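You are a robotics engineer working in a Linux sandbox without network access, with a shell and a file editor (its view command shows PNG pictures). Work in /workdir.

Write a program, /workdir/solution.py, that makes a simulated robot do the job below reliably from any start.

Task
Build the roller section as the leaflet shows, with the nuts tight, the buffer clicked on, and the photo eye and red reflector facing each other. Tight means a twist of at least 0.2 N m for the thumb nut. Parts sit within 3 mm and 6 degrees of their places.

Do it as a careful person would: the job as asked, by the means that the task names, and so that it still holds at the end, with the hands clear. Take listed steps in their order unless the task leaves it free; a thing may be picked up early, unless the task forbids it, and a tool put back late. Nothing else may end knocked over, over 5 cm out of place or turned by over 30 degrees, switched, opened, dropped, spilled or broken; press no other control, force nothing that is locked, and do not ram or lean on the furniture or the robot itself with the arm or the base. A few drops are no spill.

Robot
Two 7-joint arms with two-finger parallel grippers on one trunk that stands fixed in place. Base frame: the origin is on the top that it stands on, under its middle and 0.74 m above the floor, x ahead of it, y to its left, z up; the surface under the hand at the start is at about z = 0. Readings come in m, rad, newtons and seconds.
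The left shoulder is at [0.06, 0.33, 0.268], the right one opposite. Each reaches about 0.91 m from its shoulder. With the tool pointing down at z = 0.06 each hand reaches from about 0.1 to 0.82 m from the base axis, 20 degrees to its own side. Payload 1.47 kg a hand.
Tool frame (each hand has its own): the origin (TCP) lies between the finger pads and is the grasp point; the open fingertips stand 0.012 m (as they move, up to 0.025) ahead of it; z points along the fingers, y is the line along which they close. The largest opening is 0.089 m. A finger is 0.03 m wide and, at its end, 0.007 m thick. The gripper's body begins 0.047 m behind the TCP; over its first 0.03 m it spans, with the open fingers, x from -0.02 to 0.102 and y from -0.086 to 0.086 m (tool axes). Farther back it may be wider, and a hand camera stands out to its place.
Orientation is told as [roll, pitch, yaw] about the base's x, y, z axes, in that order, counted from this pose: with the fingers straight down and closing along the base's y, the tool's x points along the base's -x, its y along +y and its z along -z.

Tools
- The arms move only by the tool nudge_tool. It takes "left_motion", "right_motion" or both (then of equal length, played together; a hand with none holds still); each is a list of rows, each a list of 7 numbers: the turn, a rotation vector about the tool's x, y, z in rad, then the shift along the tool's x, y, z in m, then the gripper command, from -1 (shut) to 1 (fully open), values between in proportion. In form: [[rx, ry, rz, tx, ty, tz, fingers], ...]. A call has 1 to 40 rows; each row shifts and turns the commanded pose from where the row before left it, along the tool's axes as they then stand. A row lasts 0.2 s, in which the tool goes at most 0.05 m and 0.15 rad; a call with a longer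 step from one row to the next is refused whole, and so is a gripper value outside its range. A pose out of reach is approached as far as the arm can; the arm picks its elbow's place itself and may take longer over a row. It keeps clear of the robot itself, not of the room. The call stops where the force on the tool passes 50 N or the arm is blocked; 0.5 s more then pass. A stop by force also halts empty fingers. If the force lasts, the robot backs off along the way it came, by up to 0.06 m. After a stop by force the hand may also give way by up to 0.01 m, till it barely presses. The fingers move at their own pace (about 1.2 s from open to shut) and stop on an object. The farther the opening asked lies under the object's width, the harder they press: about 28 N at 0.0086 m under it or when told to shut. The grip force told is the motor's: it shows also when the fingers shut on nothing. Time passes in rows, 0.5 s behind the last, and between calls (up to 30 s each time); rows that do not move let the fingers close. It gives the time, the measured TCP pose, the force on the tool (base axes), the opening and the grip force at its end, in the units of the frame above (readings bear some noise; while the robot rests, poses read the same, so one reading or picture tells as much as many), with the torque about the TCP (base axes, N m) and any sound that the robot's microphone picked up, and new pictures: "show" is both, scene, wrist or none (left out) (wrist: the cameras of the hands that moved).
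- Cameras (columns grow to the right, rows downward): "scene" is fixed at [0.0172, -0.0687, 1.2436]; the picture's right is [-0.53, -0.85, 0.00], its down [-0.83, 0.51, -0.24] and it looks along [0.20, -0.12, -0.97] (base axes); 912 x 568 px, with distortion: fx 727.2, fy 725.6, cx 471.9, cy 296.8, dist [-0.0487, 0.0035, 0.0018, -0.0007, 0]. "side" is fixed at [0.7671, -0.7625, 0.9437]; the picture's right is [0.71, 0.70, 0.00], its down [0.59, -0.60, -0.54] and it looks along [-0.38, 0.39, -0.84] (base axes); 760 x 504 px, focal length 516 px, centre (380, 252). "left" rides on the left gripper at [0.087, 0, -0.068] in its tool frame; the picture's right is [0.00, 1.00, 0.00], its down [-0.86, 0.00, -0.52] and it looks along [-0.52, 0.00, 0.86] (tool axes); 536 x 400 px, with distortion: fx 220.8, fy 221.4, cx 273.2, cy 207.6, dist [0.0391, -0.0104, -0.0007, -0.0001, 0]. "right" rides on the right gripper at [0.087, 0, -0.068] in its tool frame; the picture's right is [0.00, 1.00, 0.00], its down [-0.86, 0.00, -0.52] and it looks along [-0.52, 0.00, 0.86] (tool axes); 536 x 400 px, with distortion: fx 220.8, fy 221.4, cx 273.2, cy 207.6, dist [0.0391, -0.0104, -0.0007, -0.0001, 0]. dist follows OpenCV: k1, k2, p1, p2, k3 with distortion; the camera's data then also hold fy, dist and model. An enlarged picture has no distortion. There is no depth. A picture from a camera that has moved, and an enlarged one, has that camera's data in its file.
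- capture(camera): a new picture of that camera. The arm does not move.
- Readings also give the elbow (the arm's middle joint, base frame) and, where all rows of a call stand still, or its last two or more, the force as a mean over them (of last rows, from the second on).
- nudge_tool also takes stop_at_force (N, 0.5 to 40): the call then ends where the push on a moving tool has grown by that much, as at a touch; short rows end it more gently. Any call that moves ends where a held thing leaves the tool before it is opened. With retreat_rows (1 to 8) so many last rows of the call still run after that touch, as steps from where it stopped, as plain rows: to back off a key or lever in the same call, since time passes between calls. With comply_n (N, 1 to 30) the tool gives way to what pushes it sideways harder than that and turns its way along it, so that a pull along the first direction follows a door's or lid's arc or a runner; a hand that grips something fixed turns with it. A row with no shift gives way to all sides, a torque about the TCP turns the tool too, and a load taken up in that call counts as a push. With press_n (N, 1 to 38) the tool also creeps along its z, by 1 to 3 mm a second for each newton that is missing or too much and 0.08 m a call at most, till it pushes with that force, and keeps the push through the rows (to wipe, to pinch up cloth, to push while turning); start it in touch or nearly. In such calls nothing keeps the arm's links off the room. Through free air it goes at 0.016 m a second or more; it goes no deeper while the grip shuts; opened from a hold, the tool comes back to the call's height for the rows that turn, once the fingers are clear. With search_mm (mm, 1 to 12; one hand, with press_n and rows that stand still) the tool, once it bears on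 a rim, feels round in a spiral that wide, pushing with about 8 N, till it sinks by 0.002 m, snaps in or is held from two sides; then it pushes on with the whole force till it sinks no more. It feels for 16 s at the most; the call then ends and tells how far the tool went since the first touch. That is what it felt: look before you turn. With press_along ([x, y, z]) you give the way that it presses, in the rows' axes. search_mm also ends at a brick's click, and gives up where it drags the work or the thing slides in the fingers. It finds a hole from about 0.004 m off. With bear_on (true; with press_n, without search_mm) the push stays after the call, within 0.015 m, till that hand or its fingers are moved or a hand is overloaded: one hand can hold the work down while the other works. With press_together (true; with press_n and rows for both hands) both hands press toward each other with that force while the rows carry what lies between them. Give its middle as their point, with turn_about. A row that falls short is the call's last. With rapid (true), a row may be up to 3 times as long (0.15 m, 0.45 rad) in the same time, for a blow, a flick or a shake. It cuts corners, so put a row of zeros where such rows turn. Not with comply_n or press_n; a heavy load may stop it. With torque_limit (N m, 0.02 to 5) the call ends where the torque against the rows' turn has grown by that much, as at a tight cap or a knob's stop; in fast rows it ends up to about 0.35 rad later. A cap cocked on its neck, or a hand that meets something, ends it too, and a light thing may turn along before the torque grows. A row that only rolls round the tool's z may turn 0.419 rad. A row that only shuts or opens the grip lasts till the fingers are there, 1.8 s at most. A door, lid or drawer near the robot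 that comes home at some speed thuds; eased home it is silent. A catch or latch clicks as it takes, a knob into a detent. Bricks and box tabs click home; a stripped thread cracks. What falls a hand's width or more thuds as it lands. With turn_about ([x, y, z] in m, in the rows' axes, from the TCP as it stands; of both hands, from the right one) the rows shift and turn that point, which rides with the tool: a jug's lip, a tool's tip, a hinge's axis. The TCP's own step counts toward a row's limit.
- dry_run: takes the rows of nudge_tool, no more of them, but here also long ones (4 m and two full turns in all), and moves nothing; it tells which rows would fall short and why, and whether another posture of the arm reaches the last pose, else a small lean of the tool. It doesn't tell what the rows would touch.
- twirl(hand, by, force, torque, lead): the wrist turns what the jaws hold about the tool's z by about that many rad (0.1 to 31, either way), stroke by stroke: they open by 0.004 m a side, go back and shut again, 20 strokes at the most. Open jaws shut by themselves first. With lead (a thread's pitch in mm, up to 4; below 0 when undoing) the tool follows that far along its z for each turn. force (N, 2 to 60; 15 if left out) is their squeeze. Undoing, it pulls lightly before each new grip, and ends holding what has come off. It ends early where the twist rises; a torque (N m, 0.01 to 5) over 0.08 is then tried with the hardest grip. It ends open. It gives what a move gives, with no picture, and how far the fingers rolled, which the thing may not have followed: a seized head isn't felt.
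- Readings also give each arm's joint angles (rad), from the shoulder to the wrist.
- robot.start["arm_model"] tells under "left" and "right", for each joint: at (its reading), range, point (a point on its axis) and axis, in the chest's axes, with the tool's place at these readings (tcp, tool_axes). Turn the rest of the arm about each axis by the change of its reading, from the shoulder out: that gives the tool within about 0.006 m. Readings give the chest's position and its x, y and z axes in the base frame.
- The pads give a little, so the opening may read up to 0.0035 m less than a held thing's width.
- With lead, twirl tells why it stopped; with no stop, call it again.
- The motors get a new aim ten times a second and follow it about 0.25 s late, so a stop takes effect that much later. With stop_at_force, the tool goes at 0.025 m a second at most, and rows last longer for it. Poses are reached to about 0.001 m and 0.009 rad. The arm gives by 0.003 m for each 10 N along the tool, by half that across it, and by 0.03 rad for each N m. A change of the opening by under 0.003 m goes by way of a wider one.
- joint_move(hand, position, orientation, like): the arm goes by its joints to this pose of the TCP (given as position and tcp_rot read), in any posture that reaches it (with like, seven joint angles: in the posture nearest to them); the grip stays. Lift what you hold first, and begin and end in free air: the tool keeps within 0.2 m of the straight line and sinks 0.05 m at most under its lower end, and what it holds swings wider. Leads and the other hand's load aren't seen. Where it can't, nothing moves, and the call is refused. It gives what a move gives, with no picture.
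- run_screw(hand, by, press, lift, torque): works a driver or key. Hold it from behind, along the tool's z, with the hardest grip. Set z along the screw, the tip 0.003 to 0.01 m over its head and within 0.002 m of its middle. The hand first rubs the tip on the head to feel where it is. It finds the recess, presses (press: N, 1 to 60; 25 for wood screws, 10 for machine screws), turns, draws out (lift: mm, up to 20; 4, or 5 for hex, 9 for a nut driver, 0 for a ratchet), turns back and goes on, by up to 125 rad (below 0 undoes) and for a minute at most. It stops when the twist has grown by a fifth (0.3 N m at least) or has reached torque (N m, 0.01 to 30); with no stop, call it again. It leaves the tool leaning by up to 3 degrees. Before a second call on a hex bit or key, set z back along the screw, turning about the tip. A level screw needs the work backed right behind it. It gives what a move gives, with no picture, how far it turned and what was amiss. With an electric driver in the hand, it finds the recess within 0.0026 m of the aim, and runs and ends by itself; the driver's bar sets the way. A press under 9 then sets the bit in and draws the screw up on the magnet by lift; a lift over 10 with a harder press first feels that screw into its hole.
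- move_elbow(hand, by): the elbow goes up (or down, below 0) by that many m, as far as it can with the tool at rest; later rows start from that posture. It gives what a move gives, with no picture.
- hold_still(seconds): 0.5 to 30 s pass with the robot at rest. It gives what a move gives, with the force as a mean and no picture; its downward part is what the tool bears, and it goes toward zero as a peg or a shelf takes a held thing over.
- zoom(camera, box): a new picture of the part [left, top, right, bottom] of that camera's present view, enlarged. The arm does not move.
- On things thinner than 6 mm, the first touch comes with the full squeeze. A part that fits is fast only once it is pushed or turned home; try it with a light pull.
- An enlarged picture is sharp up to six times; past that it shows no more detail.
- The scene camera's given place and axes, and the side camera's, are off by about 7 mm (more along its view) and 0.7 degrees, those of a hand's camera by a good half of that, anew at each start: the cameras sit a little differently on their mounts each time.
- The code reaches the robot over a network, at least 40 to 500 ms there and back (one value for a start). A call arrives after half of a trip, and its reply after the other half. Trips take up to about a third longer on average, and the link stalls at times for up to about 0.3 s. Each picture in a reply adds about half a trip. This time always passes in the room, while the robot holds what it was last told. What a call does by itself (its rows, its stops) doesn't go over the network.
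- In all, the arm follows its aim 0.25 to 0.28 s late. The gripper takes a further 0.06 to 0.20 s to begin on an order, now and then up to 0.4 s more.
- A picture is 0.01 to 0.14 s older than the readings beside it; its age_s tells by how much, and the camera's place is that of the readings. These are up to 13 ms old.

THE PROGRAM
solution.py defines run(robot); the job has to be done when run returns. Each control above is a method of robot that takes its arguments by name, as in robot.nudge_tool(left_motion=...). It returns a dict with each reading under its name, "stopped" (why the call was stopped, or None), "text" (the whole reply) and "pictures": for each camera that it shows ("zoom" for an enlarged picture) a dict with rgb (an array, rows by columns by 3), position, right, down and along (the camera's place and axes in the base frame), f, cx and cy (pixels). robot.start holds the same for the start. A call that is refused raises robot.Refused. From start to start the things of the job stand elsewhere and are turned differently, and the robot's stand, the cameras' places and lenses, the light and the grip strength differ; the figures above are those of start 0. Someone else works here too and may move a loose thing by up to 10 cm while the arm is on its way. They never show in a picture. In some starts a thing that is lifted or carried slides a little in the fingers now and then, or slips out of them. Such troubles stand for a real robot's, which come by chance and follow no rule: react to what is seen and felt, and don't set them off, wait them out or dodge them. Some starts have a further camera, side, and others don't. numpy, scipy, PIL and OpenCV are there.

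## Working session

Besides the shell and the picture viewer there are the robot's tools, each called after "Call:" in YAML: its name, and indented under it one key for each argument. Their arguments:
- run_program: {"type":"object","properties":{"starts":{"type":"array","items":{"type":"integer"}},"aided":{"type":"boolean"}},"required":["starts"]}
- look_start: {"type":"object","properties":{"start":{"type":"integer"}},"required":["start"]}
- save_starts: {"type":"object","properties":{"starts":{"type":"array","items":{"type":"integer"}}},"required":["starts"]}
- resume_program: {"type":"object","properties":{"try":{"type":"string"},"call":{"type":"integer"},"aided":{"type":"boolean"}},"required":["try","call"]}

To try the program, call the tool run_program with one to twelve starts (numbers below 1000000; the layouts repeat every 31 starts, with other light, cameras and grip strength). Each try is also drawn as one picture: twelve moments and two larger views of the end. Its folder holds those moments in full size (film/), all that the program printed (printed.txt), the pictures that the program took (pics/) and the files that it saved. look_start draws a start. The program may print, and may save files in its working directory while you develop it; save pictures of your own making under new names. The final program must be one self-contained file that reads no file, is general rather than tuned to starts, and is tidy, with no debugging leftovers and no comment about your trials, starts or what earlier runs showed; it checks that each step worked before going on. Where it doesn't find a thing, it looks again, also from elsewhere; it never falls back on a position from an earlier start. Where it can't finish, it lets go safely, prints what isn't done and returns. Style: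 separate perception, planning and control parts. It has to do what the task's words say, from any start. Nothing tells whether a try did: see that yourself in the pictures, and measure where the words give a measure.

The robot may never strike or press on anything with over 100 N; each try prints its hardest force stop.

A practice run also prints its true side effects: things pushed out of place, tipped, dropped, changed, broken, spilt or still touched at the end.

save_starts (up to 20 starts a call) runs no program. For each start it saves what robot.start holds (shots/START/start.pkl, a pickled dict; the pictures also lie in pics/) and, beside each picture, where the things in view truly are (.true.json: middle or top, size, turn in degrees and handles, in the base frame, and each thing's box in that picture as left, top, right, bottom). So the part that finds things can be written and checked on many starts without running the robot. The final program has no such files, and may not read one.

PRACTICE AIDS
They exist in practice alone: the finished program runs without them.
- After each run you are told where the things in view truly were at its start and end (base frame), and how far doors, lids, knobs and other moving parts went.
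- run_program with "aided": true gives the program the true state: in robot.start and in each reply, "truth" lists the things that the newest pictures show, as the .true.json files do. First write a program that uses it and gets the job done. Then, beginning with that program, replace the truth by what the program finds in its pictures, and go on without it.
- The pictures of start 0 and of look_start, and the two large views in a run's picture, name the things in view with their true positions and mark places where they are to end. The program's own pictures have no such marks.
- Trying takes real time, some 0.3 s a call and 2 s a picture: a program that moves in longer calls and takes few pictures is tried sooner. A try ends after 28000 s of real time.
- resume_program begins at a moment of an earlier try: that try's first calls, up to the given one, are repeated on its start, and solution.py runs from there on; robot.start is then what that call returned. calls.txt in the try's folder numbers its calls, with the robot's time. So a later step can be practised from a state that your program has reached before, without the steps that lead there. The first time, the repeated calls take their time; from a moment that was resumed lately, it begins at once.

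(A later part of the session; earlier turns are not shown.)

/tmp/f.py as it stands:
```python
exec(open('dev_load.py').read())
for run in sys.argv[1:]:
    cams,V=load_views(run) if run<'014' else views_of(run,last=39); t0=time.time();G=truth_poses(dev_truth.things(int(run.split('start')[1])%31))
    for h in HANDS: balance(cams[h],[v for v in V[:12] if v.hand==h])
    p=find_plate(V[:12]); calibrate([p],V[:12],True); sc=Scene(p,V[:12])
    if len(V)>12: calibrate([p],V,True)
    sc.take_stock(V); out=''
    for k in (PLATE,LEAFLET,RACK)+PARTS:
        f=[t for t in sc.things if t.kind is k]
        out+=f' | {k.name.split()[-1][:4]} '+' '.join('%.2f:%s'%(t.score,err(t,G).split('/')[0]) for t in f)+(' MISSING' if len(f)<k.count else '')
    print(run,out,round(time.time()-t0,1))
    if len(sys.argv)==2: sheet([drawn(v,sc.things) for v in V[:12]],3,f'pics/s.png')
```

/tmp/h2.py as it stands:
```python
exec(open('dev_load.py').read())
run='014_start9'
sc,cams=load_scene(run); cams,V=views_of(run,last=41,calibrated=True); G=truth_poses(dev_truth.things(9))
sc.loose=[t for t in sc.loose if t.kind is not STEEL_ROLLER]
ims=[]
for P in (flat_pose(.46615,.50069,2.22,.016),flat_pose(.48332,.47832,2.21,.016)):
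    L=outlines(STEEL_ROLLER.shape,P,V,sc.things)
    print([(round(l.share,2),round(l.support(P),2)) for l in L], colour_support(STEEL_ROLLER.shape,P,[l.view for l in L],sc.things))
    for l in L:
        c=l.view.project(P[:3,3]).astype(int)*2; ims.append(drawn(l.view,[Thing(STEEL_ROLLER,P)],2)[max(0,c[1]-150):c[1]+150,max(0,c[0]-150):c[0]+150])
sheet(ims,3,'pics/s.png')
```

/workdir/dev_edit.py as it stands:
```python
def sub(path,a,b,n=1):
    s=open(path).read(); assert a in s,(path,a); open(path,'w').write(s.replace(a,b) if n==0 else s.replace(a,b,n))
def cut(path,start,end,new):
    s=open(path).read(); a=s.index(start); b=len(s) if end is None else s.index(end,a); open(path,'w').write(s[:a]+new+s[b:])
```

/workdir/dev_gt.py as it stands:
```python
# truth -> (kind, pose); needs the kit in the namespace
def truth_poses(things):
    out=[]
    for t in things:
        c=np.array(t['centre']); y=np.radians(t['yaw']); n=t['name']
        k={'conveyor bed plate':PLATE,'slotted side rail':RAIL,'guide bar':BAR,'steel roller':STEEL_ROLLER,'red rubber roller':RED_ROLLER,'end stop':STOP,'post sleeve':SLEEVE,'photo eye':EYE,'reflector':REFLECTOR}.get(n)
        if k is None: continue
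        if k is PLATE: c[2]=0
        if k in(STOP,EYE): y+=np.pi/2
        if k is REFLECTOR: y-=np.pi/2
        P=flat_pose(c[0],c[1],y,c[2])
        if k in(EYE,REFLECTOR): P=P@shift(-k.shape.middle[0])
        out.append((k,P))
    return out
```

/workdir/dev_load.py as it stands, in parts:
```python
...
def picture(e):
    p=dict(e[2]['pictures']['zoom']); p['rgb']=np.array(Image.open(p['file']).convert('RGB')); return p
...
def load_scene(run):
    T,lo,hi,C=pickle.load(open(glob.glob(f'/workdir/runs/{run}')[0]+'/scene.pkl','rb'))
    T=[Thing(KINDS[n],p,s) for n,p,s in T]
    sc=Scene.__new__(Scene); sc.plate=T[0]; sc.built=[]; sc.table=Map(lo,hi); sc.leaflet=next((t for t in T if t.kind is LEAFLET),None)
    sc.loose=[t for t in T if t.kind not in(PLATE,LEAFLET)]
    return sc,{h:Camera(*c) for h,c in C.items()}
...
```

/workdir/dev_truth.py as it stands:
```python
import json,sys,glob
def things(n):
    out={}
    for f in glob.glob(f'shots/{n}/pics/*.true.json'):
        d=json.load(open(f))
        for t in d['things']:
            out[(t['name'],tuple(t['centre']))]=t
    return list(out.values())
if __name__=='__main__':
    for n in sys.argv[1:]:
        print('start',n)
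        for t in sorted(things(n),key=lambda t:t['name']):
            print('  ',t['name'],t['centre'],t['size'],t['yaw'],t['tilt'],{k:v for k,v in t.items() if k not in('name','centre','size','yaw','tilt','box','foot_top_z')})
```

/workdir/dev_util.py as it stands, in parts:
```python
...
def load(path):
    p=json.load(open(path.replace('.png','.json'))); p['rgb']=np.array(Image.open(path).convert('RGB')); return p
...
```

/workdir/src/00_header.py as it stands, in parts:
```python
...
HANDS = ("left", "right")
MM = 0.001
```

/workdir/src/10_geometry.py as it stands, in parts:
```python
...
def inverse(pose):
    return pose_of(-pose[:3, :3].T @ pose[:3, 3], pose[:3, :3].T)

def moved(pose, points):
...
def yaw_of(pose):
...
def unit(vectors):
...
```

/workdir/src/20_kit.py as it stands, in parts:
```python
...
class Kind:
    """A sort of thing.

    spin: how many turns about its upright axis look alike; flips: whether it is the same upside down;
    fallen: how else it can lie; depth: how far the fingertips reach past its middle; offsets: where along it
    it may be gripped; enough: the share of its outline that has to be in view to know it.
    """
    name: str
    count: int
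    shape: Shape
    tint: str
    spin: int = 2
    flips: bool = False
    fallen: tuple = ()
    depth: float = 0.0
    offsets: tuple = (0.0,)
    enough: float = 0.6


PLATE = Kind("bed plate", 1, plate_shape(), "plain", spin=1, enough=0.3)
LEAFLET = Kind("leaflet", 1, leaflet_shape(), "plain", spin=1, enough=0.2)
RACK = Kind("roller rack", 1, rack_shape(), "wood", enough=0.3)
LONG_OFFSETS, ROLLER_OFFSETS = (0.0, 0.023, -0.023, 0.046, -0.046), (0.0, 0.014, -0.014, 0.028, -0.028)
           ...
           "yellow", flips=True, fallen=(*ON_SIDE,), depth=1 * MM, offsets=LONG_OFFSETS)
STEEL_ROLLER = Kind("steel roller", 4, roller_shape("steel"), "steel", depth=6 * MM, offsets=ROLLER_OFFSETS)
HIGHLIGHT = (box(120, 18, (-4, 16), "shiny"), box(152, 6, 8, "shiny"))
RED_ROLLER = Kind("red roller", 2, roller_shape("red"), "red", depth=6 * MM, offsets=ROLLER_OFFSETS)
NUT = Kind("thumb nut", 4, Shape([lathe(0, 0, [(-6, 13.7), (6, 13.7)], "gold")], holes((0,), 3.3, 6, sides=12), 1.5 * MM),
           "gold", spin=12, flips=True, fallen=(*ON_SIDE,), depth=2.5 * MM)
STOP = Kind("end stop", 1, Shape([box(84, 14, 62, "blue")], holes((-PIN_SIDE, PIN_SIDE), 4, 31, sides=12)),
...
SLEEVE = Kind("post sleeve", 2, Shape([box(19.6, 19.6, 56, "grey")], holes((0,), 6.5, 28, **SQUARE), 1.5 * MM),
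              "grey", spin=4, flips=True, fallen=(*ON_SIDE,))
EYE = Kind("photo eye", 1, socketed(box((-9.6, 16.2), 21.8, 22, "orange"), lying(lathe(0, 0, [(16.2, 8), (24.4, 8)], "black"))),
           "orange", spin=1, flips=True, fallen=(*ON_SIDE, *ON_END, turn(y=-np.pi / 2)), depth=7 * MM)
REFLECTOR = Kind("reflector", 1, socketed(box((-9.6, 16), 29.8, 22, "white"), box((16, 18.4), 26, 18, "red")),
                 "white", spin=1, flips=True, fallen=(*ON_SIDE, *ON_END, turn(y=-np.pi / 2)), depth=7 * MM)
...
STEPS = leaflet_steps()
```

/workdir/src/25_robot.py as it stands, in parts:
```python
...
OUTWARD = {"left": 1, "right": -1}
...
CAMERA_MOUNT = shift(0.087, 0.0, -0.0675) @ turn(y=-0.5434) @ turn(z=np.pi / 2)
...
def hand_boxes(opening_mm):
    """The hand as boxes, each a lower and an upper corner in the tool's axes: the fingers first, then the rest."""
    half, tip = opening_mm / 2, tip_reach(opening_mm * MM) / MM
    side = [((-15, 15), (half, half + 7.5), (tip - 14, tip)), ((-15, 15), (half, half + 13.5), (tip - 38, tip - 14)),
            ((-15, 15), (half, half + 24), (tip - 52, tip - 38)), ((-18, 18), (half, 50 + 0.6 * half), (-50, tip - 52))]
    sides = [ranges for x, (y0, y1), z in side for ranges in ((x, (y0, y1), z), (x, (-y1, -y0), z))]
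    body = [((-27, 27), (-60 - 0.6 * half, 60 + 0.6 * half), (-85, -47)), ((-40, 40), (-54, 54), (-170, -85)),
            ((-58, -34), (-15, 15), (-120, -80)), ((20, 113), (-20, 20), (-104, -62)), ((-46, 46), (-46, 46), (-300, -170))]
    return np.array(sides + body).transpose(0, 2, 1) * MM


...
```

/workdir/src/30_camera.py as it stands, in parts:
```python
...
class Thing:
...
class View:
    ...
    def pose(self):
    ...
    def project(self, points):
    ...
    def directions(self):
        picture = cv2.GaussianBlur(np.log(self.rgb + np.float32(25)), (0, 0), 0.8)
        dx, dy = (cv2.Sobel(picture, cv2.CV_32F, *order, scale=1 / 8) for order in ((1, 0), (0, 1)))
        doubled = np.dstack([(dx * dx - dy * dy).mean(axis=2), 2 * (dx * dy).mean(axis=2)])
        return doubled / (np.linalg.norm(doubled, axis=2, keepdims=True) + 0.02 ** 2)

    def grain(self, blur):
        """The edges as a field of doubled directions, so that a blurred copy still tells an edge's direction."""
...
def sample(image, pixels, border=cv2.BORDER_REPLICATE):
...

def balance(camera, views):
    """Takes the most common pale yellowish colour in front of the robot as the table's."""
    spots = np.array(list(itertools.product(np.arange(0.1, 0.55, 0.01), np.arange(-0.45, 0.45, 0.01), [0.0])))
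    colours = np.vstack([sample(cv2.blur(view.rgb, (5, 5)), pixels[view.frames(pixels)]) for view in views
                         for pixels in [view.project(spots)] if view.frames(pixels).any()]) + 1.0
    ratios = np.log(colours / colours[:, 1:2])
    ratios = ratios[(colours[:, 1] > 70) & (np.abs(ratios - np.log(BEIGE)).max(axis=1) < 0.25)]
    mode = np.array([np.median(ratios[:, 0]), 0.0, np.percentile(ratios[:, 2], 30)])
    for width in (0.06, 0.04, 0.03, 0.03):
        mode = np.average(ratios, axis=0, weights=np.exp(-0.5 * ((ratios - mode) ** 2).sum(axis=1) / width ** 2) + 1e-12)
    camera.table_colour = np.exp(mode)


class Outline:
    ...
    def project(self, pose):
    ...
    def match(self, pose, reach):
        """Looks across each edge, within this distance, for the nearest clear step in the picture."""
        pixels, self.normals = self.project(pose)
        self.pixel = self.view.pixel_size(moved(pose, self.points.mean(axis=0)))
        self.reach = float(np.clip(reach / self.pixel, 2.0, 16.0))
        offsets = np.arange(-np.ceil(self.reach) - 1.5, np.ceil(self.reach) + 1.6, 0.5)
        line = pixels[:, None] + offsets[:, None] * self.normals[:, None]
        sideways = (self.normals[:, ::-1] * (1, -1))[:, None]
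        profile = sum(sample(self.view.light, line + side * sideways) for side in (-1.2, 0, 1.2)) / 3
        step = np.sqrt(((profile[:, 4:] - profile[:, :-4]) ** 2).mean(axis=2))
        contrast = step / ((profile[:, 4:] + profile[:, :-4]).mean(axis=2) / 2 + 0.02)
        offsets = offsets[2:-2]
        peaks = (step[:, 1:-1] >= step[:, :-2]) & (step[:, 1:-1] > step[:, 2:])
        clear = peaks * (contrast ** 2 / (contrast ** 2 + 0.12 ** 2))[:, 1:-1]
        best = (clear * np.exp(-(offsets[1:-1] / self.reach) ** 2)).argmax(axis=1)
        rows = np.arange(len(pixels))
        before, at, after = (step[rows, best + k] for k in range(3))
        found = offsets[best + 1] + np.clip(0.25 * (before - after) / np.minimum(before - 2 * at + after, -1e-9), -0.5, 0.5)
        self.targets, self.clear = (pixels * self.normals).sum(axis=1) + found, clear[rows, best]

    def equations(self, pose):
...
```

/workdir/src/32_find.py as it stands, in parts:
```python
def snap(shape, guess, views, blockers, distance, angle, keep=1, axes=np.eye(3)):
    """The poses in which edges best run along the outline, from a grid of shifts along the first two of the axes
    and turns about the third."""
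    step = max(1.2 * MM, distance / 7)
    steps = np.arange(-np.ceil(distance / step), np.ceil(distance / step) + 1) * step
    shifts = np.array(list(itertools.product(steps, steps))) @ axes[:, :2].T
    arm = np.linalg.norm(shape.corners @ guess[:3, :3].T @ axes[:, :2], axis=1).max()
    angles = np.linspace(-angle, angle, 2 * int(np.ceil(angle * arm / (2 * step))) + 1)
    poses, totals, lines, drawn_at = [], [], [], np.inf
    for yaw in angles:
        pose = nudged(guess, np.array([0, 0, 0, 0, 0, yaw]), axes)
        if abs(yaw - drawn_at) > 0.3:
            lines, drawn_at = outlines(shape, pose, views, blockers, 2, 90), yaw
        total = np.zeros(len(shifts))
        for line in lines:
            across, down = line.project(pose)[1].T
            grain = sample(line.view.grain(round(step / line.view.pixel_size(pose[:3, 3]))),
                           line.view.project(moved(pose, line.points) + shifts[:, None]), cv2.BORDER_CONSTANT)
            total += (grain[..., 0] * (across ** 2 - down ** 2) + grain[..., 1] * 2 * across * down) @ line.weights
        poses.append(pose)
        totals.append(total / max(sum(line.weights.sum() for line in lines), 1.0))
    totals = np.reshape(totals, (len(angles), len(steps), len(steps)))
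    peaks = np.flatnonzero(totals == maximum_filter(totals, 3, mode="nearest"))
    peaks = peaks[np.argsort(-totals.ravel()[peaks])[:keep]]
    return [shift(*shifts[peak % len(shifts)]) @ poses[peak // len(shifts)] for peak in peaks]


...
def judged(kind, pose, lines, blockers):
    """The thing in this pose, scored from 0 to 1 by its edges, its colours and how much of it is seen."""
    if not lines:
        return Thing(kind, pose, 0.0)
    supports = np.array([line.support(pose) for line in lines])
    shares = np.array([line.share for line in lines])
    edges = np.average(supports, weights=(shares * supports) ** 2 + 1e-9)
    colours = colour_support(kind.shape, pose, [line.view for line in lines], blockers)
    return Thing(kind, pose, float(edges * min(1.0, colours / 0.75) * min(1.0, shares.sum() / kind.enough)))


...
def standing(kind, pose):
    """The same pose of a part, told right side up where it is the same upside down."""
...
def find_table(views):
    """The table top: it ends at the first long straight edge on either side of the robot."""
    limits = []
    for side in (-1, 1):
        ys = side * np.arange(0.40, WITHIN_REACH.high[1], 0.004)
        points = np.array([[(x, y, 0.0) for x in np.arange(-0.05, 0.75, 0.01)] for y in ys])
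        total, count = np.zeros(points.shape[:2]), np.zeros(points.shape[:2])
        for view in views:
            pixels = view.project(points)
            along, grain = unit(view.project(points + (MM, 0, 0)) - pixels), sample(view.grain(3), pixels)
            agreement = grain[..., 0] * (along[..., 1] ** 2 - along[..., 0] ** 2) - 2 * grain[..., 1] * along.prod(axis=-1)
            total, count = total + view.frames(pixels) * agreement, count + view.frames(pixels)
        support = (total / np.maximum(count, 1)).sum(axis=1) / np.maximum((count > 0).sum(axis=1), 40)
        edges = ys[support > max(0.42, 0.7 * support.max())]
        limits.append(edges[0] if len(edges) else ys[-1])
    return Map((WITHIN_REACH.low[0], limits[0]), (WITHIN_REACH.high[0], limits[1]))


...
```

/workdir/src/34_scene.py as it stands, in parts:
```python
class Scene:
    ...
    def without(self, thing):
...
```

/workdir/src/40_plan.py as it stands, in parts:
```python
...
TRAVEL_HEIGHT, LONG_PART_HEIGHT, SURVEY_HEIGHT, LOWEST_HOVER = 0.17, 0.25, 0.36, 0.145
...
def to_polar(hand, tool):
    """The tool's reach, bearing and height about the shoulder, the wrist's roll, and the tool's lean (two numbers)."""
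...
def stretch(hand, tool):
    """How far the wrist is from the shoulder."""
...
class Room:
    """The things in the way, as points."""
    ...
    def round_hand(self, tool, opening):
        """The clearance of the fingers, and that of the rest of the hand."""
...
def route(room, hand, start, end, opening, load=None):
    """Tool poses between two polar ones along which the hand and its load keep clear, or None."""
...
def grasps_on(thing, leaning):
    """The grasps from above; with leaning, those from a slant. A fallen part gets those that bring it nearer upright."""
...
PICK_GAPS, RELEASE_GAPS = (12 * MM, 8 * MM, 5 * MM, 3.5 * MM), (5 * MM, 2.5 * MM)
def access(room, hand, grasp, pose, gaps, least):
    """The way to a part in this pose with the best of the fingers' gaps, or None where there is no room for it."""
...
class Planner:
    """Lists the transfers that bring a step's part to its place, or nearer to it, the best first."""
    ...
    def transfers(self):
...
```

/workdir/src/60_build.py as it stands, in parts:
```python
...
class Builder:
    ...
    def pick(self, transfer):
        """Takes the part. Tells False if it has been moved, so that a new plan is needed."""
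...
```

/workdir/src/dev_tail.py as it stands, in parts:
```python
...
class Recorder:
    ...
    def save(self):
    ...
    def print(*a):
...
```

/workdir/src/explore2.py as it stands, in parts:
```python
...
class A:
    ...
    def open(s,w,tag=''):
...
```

View /workdir/pics/s.png

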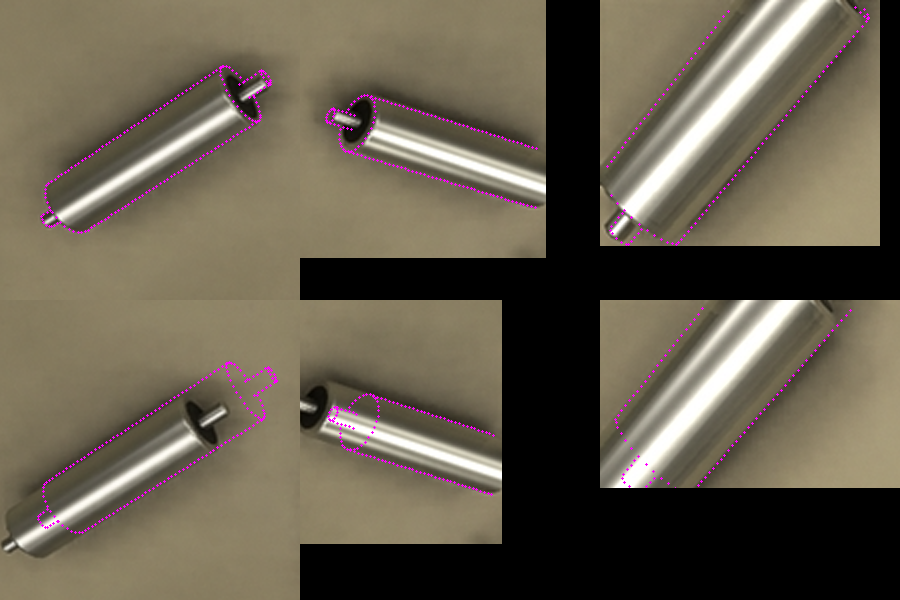

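```bash
cd /workdir && cat > /tmp/e.py <<'EOF'
from dev_edit import *
f='src/30_camera.py'
sub(f,'''        self.targets, self.clear = (pixels * self.normals).sum(axis=1) + found, clear[rows, best]
''','''        self.targets = (pixels * self.normals).sum(axis=1) + found
        aligned = (unit(sample(self.view.directions, pixels + found[:, None] * self.normals)) * doubled(self.normals)).sum(axis=1)
        self.clear = clear[rows, best] * np.clip(0.2 + 1.2 * aligned, 0.0, 1.0)
''')
sub(f,'''def balance(camera''','''def doubled(normals):
    """Directions in a picture with their angles doubled, so that opposite ones are the same."""
    return np.stack([normals[..., 0] ** 2 - normals[..., 1] ** 2, 2 * normals.prod(axis=-1)], axis=-1)


def balance(camera''')
sub(f,'''        doubled = np.dstack([(dx * dx - dy * dy).mean(axis=2), 2 * (dx * dy).mean(axis=2)])
        return doubled / (np.linalg.norm(doubled, axis=2, keepdims=True) + 0.02 ** 2)''','''        steps = np.dstack([(dx * dx - dy * dy).mean(axis=2), 2 * (dx * dy).mean(axis=2)])
        return steps / (np.linalg.norm(steps, axis=2, keepdims=True) + 0.02 ** 2)''')
f='src/32_find.py'
sub(f,'''            across, down = line.project(pose)[1].T
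''','')
sub(f,'''            total += (grain[..., 0] * (across ** 2 - down ** 2) + grain[..., 1] * 2 * across * down) @ line.weights''','''            total += (grain * doubled(line.project(pose)[1])).sum(axis=2) @ line.weights''')
sub(f,'''            along, grain = unit(view.project(points + (MM, 0, 0)) - pixels), sample(view.grain(3), pixels)
            agreement = grain[..., 0] * (along[..., 1] ** 2 - along[..., 0] ** 2) - 2 * grain[..., 1] * along.prod(axis=-1)
''','''            along = unit(view.project(points + (MM, 0, 0)) - pixels)
            agreement = -(sample(view.grain(3), pixels) * doubled(along)).sum(axis=-1)
''')
EOF
./py /tmp/e.py; ./py /tmp/h2.py;  (./py /tmp/f.py 014_start5 014_start9 014_start8 > /tmp/o1 &  ./py /tmp/f.py 013_start0 013_start1 013_start2 > /tmp/o2; wait); cat /tmp/o1 /tmp/o2
```

```text
[(np.float64(1.0), 0.53), (np.float64(0.73), 0.44), (np.float64(0.54), 0.26)] 0.7736778855323792
[(np.float64(1.0), 0.11), (np.float64(0.68), 0.57), (np.float64(0.49), 0.35)] 0.7082061767578125
014_start5  | plat 0.81:0.5 | leaf 0.85: | rack 0.39: | rail 0.75:0.2 0.69:0.8 | bar 0.73:0.3 0.68:0.3 | roll 0.67:0.2 0.54:0.4 | roll 0.54:1.4 0.50:1.7 0.48:1.0 0.45:0.6 | stop 0.83:0.5 | buff 0.78: | eye 0.72:0.2 | refl 0.67:1.5 | slee 0.80:0.5 0.80:0.7 | nut 0.64: 0.58: 0.52: 0.49: 64.9
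014_start9  | plat 0.73:0.5 | leaf 0.47: | rack 0.42: | rail 0.71:0.7 0.70:1.0 | bar 0.71:0.5 0.65:0.2 | roll 0.62:0.9 0.61:0.2 | roll 0.56:0.9 0.55:0.8 0.51:1.8 0.49:0.7 | stop 0.73:0.3 | buff 0.69: | eye 0.73:0.3 | refl 0.70:0.8 | slee 0.77:0.5 0.63:0.4 | nut 0.64: 0.56: 0.55: 0.53: 53.4
014_start8  | plat 0.82:0.4 | leaf 0.64: | rack 0.41: | rail 0.74:1.5 0.74:1.7 | bar 0.93:1.1 0.69:0.6 | roll 0.62:1.8 0.65:1.8 | roll 0.48:2.4 0.48:2.3 0.45:0.8 0.44:1.5 | stop 0.69:0.3 | buff 0.68: | eye 0.72:1.1 | refl 0.56:1.5 | slee 0.75:1.0 0.68:0.9 | nut 0.61: 0.48: 0.45: 0.41: 71.0
013_start0  | plat 0.76:1.2 | leaf 0.88: | rack 0.47: | rail 0.79:1.0 0.78:0.6 | bar 0.81:1.3 0.74:1.7 | roll 0.67:1.3 0.52:3.0 | roll 0.60:2.1 0.54:1.3 0.53:1.8 0.46:1.6 | stop 0.61:4.1 | buff 0.75: | eye 0.69:0.6 | refl 0.78:0.8 | slee 0.82:1.3 0.81:1.3 | nut 0.71: 0.56: 0.54: 0.51: 66.9
013_start1  | plat 0.81:0.9 | leaf 0.87: | rack 0.53: | rail 0.70:1.3 0.73:1.4 | bar 0.76:1.2 0.74:0.7 | roll 0.73:1.1 0.60:1.0 | roll 0.55:2.0 0.52:1.4 0.51:1.8 0.51:1.7 | stop 0.78:1.1 | buff 0.73: | eye 0.77:1.0 | refl 0.65:0.7 | slee 0.80:1.0 0.79:1.1 | nut 0.69: 0.68: 0.57: 0.53: 57.2
013_start2  | plat 0.74:1.3 | leaf 0.76: | rack 0.49: | rail 0.69:1.2 0.66:1.5 | bar 0.69:1.3 0.67:1.5 | roll 0.73:1.7 0.55:1.1 | roll 0.64:1.2 0.53:0.5 0.53:1.1 0.52:0.1 | stop 0.82:0.9 | buff 0.67: | eye 0.81:0.3 | refl 0.70:0.8 | slee 0.83:1.2 0.56:0.7 | nut 0.71: 0.57: 0.56: 0.49: 50.9
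```

```bash
cd /workdir && cat > /tmp/e.py <<'EOF'
from dev_edit import *
f='src/32_find.py'
sub(f,'weights=(shares * supports) ** 2 + 1e-9)','weights=shares ** 2 * (supports + 0.2)) / kind.clarity')
f='src/20_kit.py'
sub(f,'''enough: the share of its outline that has to be in view to know it.
''','''enough: the share of its outline that has to be in view to know it; clarity: how plainly its
    outline shows in a picture.
''')
sub(f,'''    enough: float = 0.6
''','''    enough: float = 0.6
    clarity: float = 0.92
''')
sub(f,'"wood", enough=0.3)','"wood", enough=0.3, clarity=0.7)')
sub(f,'"steel", depth=6 * MM, offsets=ROLLER_OFFSETS)','"steel", depth=6 * MM, offsets=ROLLER_OFFSETS, clarity=0.75)')
sub(f,'"red", depth=6 * MM, offsets=ROLLER_OFFSETS)','"red", depth=6 * MM, offsets=ROLLER_OFFSETS, clarity=0.85)')
sub(f,'depth=2.5 * MM)','depth=2.5 * MM, clarity=0.8)')
EOF
./py /tmp/e.py; (./py /tmp/f.py 014_start5 014_start9 014_start8 > /tmp/o1 &  ./py /tmp/f.py 013_start0 013_start1 013_start2 > /tmp/o2; wait); cat /tmp/o1 /tmp/o2; ./mk "dict(steps=[])"
```

```text
014_start5  | plat 0.88:0.5 | leaf 0.77: | rack 0.52: | rail 0.81:0.2 0.74:0.8 | bar 0.78:0.3 0.73:0.3 | roll 0.78:0.2 0.61:0.4 | roll 0.70:1.4 0.66:1.6 0.66:1.1 0.61:0.6 | stop 0.90:0.5 | buff 0.84: | eye 0.78:0.2 | refl 0.73:1.5 | slee 0.87:0.5 0.86:0.7 | nut 0.68: 0.68: 0.64: 0.60: 34.1
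014_start9  | plat 0.80:0.5 | leaf 0.51: | rack 0.62: | rail 0.75:0.7 0.64:1.0 | bar 0.77:0.5 0.71:0.2 | roll 0.71:0.7 0.67:0.2 | roll 0.71:0.5 0.64:0.7 0.65:1.8 0.62:0.8 | stop 0.78:0.3 | buff 0.75: | eye 0.77:0.3 | refl 0.76:0.8 | slee 0.82:0.5 0.69:0.4 | nut 0.69: 0.68: 0.67: 0.66: 34.1
014_start8  | plat 0.89:0.4 | leaf 0.69: | rack 0.54: | rail 0.80:1.5 0.79:1.7 | bar 1.01:1.1 0.72:0.6 | roll 0.72:1.8 0.71:1.8 | roll 0.55:1.1 0.61:2.0 0.60:0.8 0.60:0.3 | stop 0.75:0.3 | buff 0.73: | eye 0.75:1.1 | refl 0.57:1.2 | slee 0.81:1.0 0.74:0.9 | nut 0.75: 0.58: 0.55: 0.50: 34.5
013_start0  | plat 0.82:1.2 | leaf 0.71: | rack 0.62: | rail 0.86:1.0 0.85:0.6 | bar 0.87:1.3 0.80:1.7 | roll 0.74:1.3 0.62:2.8 | roll 0.74:2.0 0.65:1.2 0.62:1.2 0.62:1.9 | stop 0.62:4.1 | buff 0.75: | eye 0.75:0.6 | refl 0.84:0.8 | slee 0.89:1.3 0.87:1.3 | nut 0.80: 0.68: 0.67: 0.61: 27.1
013_start1  | plat 0.89:0.9 | leaf 0.79: | rack 0.74: | rail 0.75:1.3 0.79:1.4 | bar 0.79:1.2 0.78:0.7 | roll 0.85:1.1 0.68:1.0 | roll 0.67:1.1 0.67:1.8 0.62:1.9 0.73:2.0 | stop 0.84:1.1 | buff 0.79: | eye 0.82:1.0 | refl 0.70:0.7 | slee 0.87:1.0 0.86:1.1 | nut 0.74: 0.74: 0.67: 0.63: 31.1
013_start2  | plat 0.80:1.3 | leaf 0.83: | rack 0.69: | rail 0.72:1.2 0.70:1.5 | bar 0.72:1.3 0.71:1.5 | roll 0.85:1.7 0.63:1.1 | roll 0.85:1.2 0.69:0.5 0.69:0.1 0.68:1.1 | stop 0.87:0.9 | buff 0.73: | eye 0.87:0.3 | refl 0.76:0.8 | slee 0.90:1.2 0.60:0.7 | nut 0.88: 0.67: 0.65: 0.60: 27.3
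1868 solution.py
```

```bash
cd /workdir && cat > dev_plan.py <<'EOF'
exec(open('dev_load.py').read())
def simulate(run,verbose=False):
    sc,_=load_scene(run); hand='right'; out=[]; t0=time.time()
    polar={h:np.array([0.5,OUTWARD[h]*np.radians(85),SURVEY_HEIGHT,0,0,0]) for h in HANDS}
    for step in STEPS:
        s=''
        if not any(t.kind is step.kind for t in sc.loose): out.append(f'{step.name.split()[1][:4]}:MISSING'); sc.built.append(step); continue
        for _ in range(5):
            t1=time.time(); ok=False
            for k,tr in enumerate(itertools.islice(Planner(sc,step,hand).transfers(),40)):
                h=tr.pick.hand
                going=route(Room(sc.things),h,polar[h],to_polar(h,tr.pick.hover),tr.pick.opening)
                carrying=going and route(Room(sc.without(tr.thing)),h,to_polar(h,tr.pick.hover),to_polar(h,tr.put.hover),tr.grasp.width,tr.grasp)
                if carrying: ok=True; break
            if not ok: s+='NONE'; sc.built.append(step); break
            hand=h; polar[h]=to_polar(h,tr.put.hover); sc.loose.remove(tr.thing)
            lean=np.degrees(np.arccos(-tr.pick.tool[2,2]))
            s+=f'{h[0]}{tr.cost:.1f}'+(f'#{k}' if k else '')+(f'/{lean:.0f}deg' if lean>1 else '')
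            if verbose: print(step.name,h,'cost %.1f+%.1f+%.1f'%(tr.grasp.cost,tr.pick.cost,tr.put.cost),'at',tr.thing.pose[:2,3],'open',round(tr.pick.opening*1e3),round(tr.put.opening*1e3),'to',tr.target[:2,3],tr.final,'rows',len(going),len(carrying),'%.1fs'%(time.time()-t1))
            if tr.final: sc.built.append(step); break
            s+='>'; sc.loose.append(Thing(tr.thing.kind,standing(tr.thing.kind,tr.target)))
        out.append(f'{step.kind.name.split()[-1][:3]}:{s}')
    print(run,' '.join(out),'%.0fs'%(time.time()-t0))
if __name__=='__main__':
    for run in sys.argv[1:]: simulate(run,len(sys.argv)==2)
EOF
./py dev_plan.py 014_start8; ./py dev_plan.py 014_start5 014_start9
```

```text
Still running in the background as job /tmp/bash_jobs.1000/21347cbd3a41 (pid 3791).Traceback (most recent call last):
  File "/workdir/dev_plan.py", line 25, in <module>
    for run in sys.argv[1:]: simulate(run,len(sys.argv)==2)
                             ~~~~~~~~^^^^^^^^^^^^^^^^^^^^^^
  File "/workdir/dev_plan.py", line 3, in simulate
    sc,_=load_scene(run); hand='right'; out=[]; t0=time.time()
         ~~~~~~~~~~^^^^^
  File "<string>", line 46, in load_scene
FileNotFoundError: [Errno 2] No such file or directory: '/workdir/runs/014_start8/scene.pkl'
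/workdir/dev_plan.py:17: RuntimeWarning: invalid value encountered in arccos
  lean=np.degrees(np.arccos(-tr.pick.tool[2,2]))
```

```bash
cd /workdir && cat /tmp/bash_jobs.1000/21347cbd3a41/stdout; kill -- -$(cat /tmp/bash_jobs.1000/21347cbd3a41/pid); ls runs/014_start8 runs/014_start5; cat runs/014_start8/notes.txt; cat runs/014_start8/printed.txt | tail -20
```

```text
014_start5 rai:r0.8 rai:r0.8 rol:r5.9/30deg>r0.1 rol:NONE rol:NONE rol:NONE rol:NONE rol:NONE bar:r0.2 bar:r0.3 nut:r0.0 nut:r0.1 nut:r0.1 nut:l0.0 sto:l4.3/15deg>l0.7 buf:l0.8 sle:l1.9 sle:l1.4 eye:NONE ref:l4.9/30deg>l1.3 369s
014_start9 rai:r0.8 rai:r1.3 rol:l0.2 rol:NONE rol:NONE rol:NONE rol:NONE rol:NONE bar:r0.2 bar:r0.3 nut:l0.0 nut:l0.0 nut:r0.0 nut:r3.0/15deg>r0.0 sto:l0.7 buf:l0.5 sle:r1.9 sle:l5.0 eye:l0.1 ref:r3.6 264s
runs/014_start5:
calls.txt
film
film.png
log.pkl
notes.txt
pics
printed.txt
scene.pkl
solution.py

runs/014_start8:
calls.txt
film
film.png
log.pkl
notes.txt
pics
printed.txt
solution.py
[51 t=111 cpu=16] Not finished: the bed plate was not found
[51 t=111 cpu=16] end; built None t 111 cpu 16
[51] Not finished: the bed plate was not found
[51] end; built None t 111 cpu 16bash: kill: (-3791) - No such process
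```

```bash
cd /workdir && cat > /tmp/g.py <<'EOF'
exec(open('dev_load.py').read())
import json
# finger profile from a wrist picture: draw the model's near-side outline
d=json.load(open('start0/pics/000_left.json')); im=np.array(Image.open('start0/pics/000_left.png').convert('RGB'))
print({k:d[k] for k in d if k!='things'})
K=np.array([[d['f'],0,d['cx']],[0,d.get('fy',d['f']),d['cy']],[0,0,1]])
k=4; big=cv2.resize(im,None,fx=k,fy=k,interpolation=cv2.INTER_CUBIC)
big=np.clip((big/255.)**0.5*255,0,255).astype(np.uint8)
def pr(P): return (cv2.projectPoints(moved(inverse(CAMERA_MOUNT),P),np.zeros(3),np.zeros(3),K,np.array(d['dist']))[0][:,0])*k
for b in hand_boxes(89)[:8]:
    (x0,y0,z0),(x1,y1,z1)=b
    P=pr(np.array([(x1,y0,z0),(x1,y1,z0),(x1,y1,z1),(x1,y0,z1)]))
    cv2.polylines(big,[P.astype(np.int32)],True,(255,0,255),1)
Image.fromarray(big[700:1600,1300:2144]).save('pics/s.png')
EOF
./py /tmp/g.py
```

```text
{'position': [0.3758, -0.033, 0.3664], 'right': [-0.0003, 1.0, -0.0003], 'down': [0.8559, 0.0004, 0.517], 'along': [0.517, -0.0001, -0.8559], 'f': 220.8, 'cx': 273.2, 'cy': 207.6, 'fy': 221.4, 'dist': [0.0391, -0.0104, -0.0007, -0.0001, 0], 'model': 'radial', 'age_s': 0.024}
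```

View /workdir/pics/s.png

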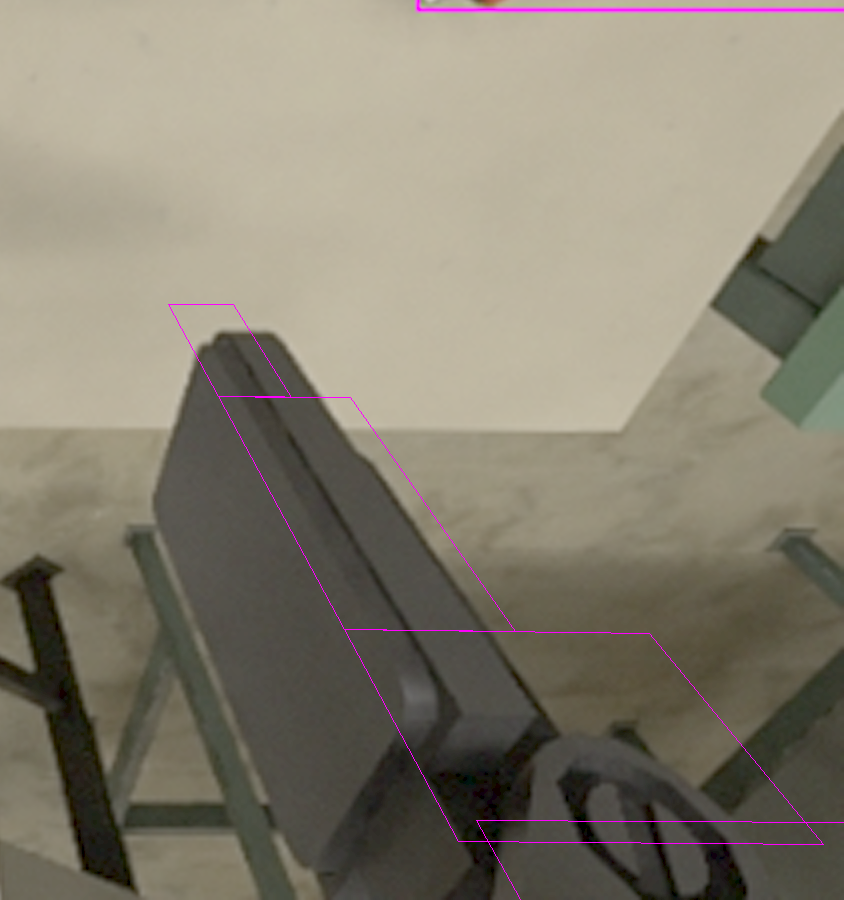

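```bash
cd /workdir && sed -i 's/(half, half + 13.5)/(half, half + 10)/' src/25_robot.py && sed -i 's/np.arccos(-tr.pick.tool\[2,2\])/np.arccos(min(1,-tr.pick.tool[2,2]))/' dev_plan.py && (timeout 300 ./py dev_plan.py 014_start9 > /tmp/o1 & timeout 300 ./py -u dev_plan.py 014_start5; wait; cat /tmp/o1); cat py
```

```text
side rail 1 right cost 0.0+0.0+0.8 at [ 0.36 -0.35] open 40 26 to [ 0.49 -0.03] True rows 16 14 1.7s
side rail 2 right cost 0.0+0.0+0.8 at [ 0.39 -0.29] open 32 26 to [ 0.35 -0.04] True rows 12 12 1.0s
steel roller in slot 1 right cost 0.0+1.9+0.1 at [0.25 0.27] open 39 42 to [0.41 0.08] True rows 9 12 3.0s
steel roller in slot 2 right cost 0.0+0.4+0.1 at [0.3  0.28] open 56 37 to [0.41 0.04] True rows 12 12 2.7s
steel roller in slot 3 right cost 0.0+2.0+0.1 at [0.2  0.27] open 48 37 to [ 0.42 -0.01] True rows 12 12 1.3s
red roller in slot 4 left cost 0.0+0.1+0.1 at [0.39 0.28] open 56 37 to [ 0.42 -0.05] True rows 24 12 1.9s
red roller in slot 6 left cost 0.7+0.4+0.1 at [0.31 0.48] open 56 37 to [ 0.43 -0.15] True rows 16 20 1.4s
guide bar 1 right cost 0.0+0.0+0.2 at [ 0.55 -0.48] open 40 26 to [ 0.49 -0.03] True rows 13 18 1.3s
guide bar 2 right cost 0.0+0.0+0.3 at [ 0.36 -0.4 ] open 40 26 to [ 0.35 -0.04] True rows 14 14 1.0s
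thumb nut 1 right cost 0.0+0.0+0.0 at [0.23 0.1 ] open 51 37 to [0.47 0.12] True rows 6 7 4.6s
thumb nut 2 right cost 0.0+0.0+0.0 at [0.15 0.07] open 51 37 to [0.34 0.11] True rows 9 6 4.0s
thumb nut 3 right cost 0.0+0.1+0.0 at [ 0.19 -0.04] open 51 37 to [ 0.5  -0.17] True rows 6 9 1.9s
thumb nut 4 left cost 0.0+0.0+0.0 at [ 0.2  -0.19] open 51 37 to [ 0.36 -0.18] True rows 12 4 1.0s
end stop left cost 0.8+0.8+2.7 at [0.25 0.41] open 38 24 to [ 0.24 -0.18] False rows 19 21 1.9s
end stop left cost 0.0+0.0+0.7 at [ 0.24 -0.18] open 38 24 to [ 0.44 -0.21] True rows 2 10 1.1s
buffer left cost 0.0+0.1+0.7 at [0.44 0.44] open 48 34 to [ 0.44 -0.21] True rows 19 19 0.6s
post sleeve 1 left cost 0.0+0.0+1.9 at [ 0.25 -0.04] open 44 30 to [ 0.52 -0.07] True rows 10 14 1.2s
post sleeve 2 left cost 0.0+0.1+1.3 at [ 0.13 -0.12] open 44 30 to [ 0.33 -0.09] True rows 11 18 0.6s
reflector left cost 1.6+0.3+1.1 at [0.09 0.22] open 54 40 to [0.2  0.04] False rows 12 6 1.5s
reflector left cost 0.0+0.0+0.1 at [0.2  0.04] open 54 40 to [ 0.52 -0.07] True rows 4 10 0.6s
014_start5 rai:r0.8 rai:r0.8 rol:r1.9 rol:r0.5 rol:r2.1 rol:l0.2 roll:MISSING rol:l1.2 bar:r0.2 bar:r0.3 nut:r0.0 nut:r0.1 nut:r0.1 nut:l0.0 sto:l4.3/15deg>l0.7 buf:l0.8 sle:l1.9 sle:l1.4 eye:NONE ref:l2.9/30deg>l0.1 36s
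side rail 1 right cost 0.0+0.0+0.8 at [ 0.37 -0.35] open 40 26 to [ 0.5  -0.01] True rows 16 12 2.1s
side rail 2 right cost 0.0+0.6+0.8 at [ 0.28 -0.24] open 40 26 to [ 0.36 -0.  ] True rows 12 13 1.3s
steel roller in slot 1 left cost 0.0+0.1+0.0 at [0.47 0.5 ] open 56 42 to [0.44 0.11] True rows 18 10 3.6s
steel roller in slot 2 left cost 0.0+2.1+0.1 at [0.35 0.3 ] open 39 37 to [0.44 0.06] True rows 12 12 3.5s
steel roller in slot 3 left cost 0.0+2.0+0.1 at [0.4  0.31] open 39 37 to [0.44 0.02] True rows 12 12 2.7s
red roller in slot 4 left cost 0.0+1.8+0.1 at [0.44 0.31] open 39 37 to [ 0.43 -0.03] True rows 12 12 2.8s
steel roller in slot 5 left cost 0.0+2.2+0.1 at [0.54 0.31] open 39 37 to [ 0.43 -0.07] True rows 12 12 1.9s
red roller in slot 6 left cost 0.0+0.1+0.1 at [0.49 0.31] open 56 37 to [ 0.43 -0.12] True rows 12 12 1.7s
guide bar 1 right cost 0.0+0.0+0.2 at [ 0.48 -0.42] open 40 26 to [ 0.5  -0.01] True rows 12 12 1.7s
guide bar 2 right cost 0.0+0.0+0.2 at [ 0.46 -0.48] open 40 26 to [ 0.36 -0.  ] True rows 13 12 1.0s
thumb nut 1 left cost 0.0+0.0+0.0 at [0.26 0.03] open 51 37 to [0.51 0.14] True rows 10 8 4.9s
thumb nut 2 left cost 0.0+0.0+0.0 at [0.19 0.09] open 51 37 to [0.37 0.14] True rows 9 6 3.0s
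thumb nut 3 right cost 0.0+0.0+0.0 at [0.13 0.07] open 51 37 to [ 0.5  -0.15] True rows 7 12 2.1s
thumb nut 4 right cost 0.8+1.0+1.2 at [0.06 0.06] open 51 37 to [0.2  0.04] False rows 13 4 6.7s
thumb nut 4 right cost 0.0+0.0+0.0 at [0.2  0.04] open 51 37 to [ 0.36 -0.15] True rows 2 7 1.4s
end stop left cost 0.0+0.5+0.3 at [0.28 0.44] open 38 24 to [ 0.43 -0.19] True rows 9 21 0.9s
buffer left cost 0.0+0.1+0.3 at [0.26 0.53] open 48 34 to [ 0.43 -0.19] True rows 24 24 0.7s
post sleeve 1 right cost 0.0+0.3+1.5 at [ 0.48 -0.24] open 36 30 to [ 0.53 -0.05] True rows 8 6 0.7s
post sleeve 2 left cost 0.0+3.6+1.3 at [ 0.18 -0.3 ] open 44 30 to [ 0.34 -0.05] True rows 8 8 0.5s
photo eye left cost 0.0+0.0+0.1 at [ 0.26 -0.13] open 38 32 to [ 0.34 -0.05] True rows 8 8 0.6s
reflector right cost 1.0+2.5+0.1 at [0.18 0.28] open 52 38 to [ 0.53 -0.05] True rows 13 14 0.4s
014_start9 rai:r0.8 rai:r1.3 rol:l0.2 rol:l2.2 rol:l2.1 rol:l1.9 rol:l2.2 rol:l0.2 bar:r0.2 bar:r0.3 nut:l0.0 nut:l0.0 nut:r0.0 nut:r3.0/15deg>r0.0 sto:l0.7 buf:l0.5 sle:r1.9 sle:l5.0 eye:l0.1 ref:r3.6 44s
#!/bin/sh
cd /workdir; OPENBLAS_NUM_THREADS=1 PYTHONPATH=/workdir:$PYTHONPATH exec python3 "$@"
```

```bash
cd /workdir && cat > /tmp/g.py <<'EOF'
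exec(open('dev_load.py').read())
sc,_=load_scene('014_start5')
print([(t.kind.name,t.pose[:2,3].round(3).tolist(),round(np.degrees(yaw_of(t.pose)))) for t in sc.loose if t.kind in (EYE,REFLECTOR,SLEEVE,NUT)])
sc.loose=[t for t in sc.loose if t.kind in (EYE,REFLECTOR,RACK)]; sc.built=list(STEPS[:18])
P=Planner(sc,STEPS[18],'left'); t=P.parts[0]
for lean in (False,True):
  for g in grasps_on(t,lean):
    tool=t.pose@g.hold
    print(lean,round(g.cost,1),round(g.width*1e3),tool[:3,2].round(2),[(round(stretch(h,tool),3),round(to_polar(h,tool)[3],1),round(to_polar(h,tool)[1],1)) for h in HANDS],np.round(P.room.round_hand(tool,g.width+.01),3),[bool(access(P.room,h,g,t.pose,PICK_GAPS,.002)) for h in HANDS])
EOF
./py /tmp/g.py; ./mk "dict(quick=True)"
```

```text
[('photo eye', [0.093, 0.026], 66), ('reflector', [0.091, 0.218], 108), ('post sleeve', [0.133, -0.121], 58), ('post sleeve', [0.246, -0.035], 21), ('thumb nut', [0.227, 0.102], -1), ('thumb nut', [0.191, -0.044], 5), ('thumb nut', [0.148, 0.068], 21), ('thumb nut', [0.196, -0.185], -16)]
False 1.0 34 [-0.  0. -1.] [(0.223, np.float64(-2.1), np.float64(-1.5)), (0.289, np.float64(1.2), np.float64(1.5))] [0.01 0.  ] [False, False]
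False 1.0 34 [-0.  0. -1.] [(0.223, np.float64(1.0), np.float64(-1.5)), (0.289, np.float64(-1.9), np.float64(1.5))] [0.01 0.  ] [False, False]
False 0.0 22 [-0.  0. -1.] [(0.23, np.float64(-0.5), np.float64(-1.5)), (0.282, np.float64(2.8), np.float64(1.5))] [0.01 0.  ] [False, False]
False 0.0 22 [-0.  0. -1.] [(0.23, np.float64(2.6), np.float64(-1.5)), (0.282, np.float64(-0.3), np.float64(1.5))] [0.01 0.  ] [False, False]
True 2.6 34 [ 0.46 -0.21 -0.87] [(0.183, np.float64(-2.1), np.float64(-1.5)), (0.353, np.float64(1.2), np.float64(1.5))] [0. 0.] [False, False]
True 1.8 34 [ 0.24 -0.11 -0.97] [(0.195, np.float64(-2.1), np.float64(-1.5)), (0.317, np.float64(1.2), np.float64(1.5))] [0. 0.] [False, False]
True 1.8 34 [-0.24  0.11 -0.97] [(0.265, np.float64(-2.1), np.float64(-1.4)), (0.273, np.float64(1.3), np.float64(1.5))] [0.01 0.  ] [False, False]
True 2.6 34 [-0.46  0.21 -0.87] [(0.315, np.float64(-2.1), np.float64(-1.4)), (0.271, np.float64(1.3), np.float64(1.4))] [0.01 0.  ] [False, False]
True 3.4 34 [-0.64  0.29 -0.71] [(0.366, np.float64(-2.2), np.float64(-1.4)), (0.282, np.float64(1.3), np.float64(1.4))] [0.01 0.02] [False, False]
True 2.6 34 [-0.46  0.21 -0.87] [(0.315, np.float64(1.0), np.float64(-1.4)), (0.271, np.float64(-1.9), np.float64(1.4))] [0.01 0.  ] [False, False]
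True 1.8 34 [-0.24  0.11 -0.97] [(0.265, np.float64(1.0), np.float64(-1.4)), (0.273, np.float64(-1.9), np.float64(1.5))] [0.01 0.  ] [False, False]
True 1.8 34 [ 0.24 -0.11 -0.97] [(0.195, np.float64(1.0), np.float64(-1.5)), (0.317, np.float64(-1.9), np.float64(1.5))] [0. 0.] [False, False]
True 2.6 34 [ 0.46 -0.21 -0.87] [(0.183, np.float64(1.0), np.float64(-1.5)), (0.353, np.float64(-1.9), np.float64(1.5))] [0. 0.] [False, False]
True 3.4 34 [ 0.64 -0.29 -0.71] [(0.19, np.float64(1.1), np.float64(-1.5)), (0.395, np.float64(-1.9), np.float64(1.5))] [0. 0.] [False, False]
True 1.6 22 [ 0.21  0.46 -0.87] [(0.358, np.float64(-0.5), np.float64(-1.5)), (0.177, np.float64(2.8), np.float64(1.5))] [0. 0.] [False, False]
True 0.8 22 [ 0.11  0.24 -0.97] [(0.293, np.float64(-0.5), np.float64(-1.5)), (0.221, np.float64(2.8), np.float64(1.5))] [0. 0.] [False, False]
True 0.8 22 [-0.11 -0.24 -0.97] [(0.175, np.float64(-0.5), np.float64(-1.5)), (0.35, np.float64(2.8), np.float64(1.5))] [0.01 0.  ] [False, False]
True 1.6 22 [-0.21 -0.46 -0.87] [(0.139, np.float64(-0.5), np.float64(-1.4)), (0.419, np.float64(2.8), np.float64(1.5))] [0.01 0.01] [False, False]
True 2.4 22 [-0.29 -0.64 -0.71] [(0.127, np.float64(-0.6), np.float64(-1.4)), (0.483, np.float64(2.8), np.float64(1.5))] [0.01 0.02] [False, False]
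True 1.6 22 [-0.21 -0.46 -0.87] [(0.139, np.float64(2.6), np.float64(-1.4)), (0.419, np.float64(-0.3), np.float64(1.5))] [0.01 0.01] [False, False]
True 0.8 22 [-0.11 -0.24 -0.97] [(0.175, np.float64(2.6), np.float64(-1.5)), (0.35, np.float64(-0.3), np.float64(1.5))] [0.01 0.  ] [False, False]
True 0.8 22 [ 0.11  0.24 -0.97] [(0.293, np.float64(2.6), np.float64(-1.5)), (0.221, np.float64(-0.3), np.float64(1.5))] [0. 0.] [False, False]
True 1.6 22 [ 0.21  0.46 -0.87] [(0.358, np.float64(2.6), np.float64(-1.5)), (0.177, np.float64(-0.3), np.float64(1.5))] [0. 0.] [False, False]
True 2.4 22 [ 0.29  0.64 -0.71] [(0.42, np.float64(2.6), np.float64(-1.5)), (0.161, np.float64(-0.3), np.float64(1.5))] [0. 0.] [False, False]
1868 solution.py
```

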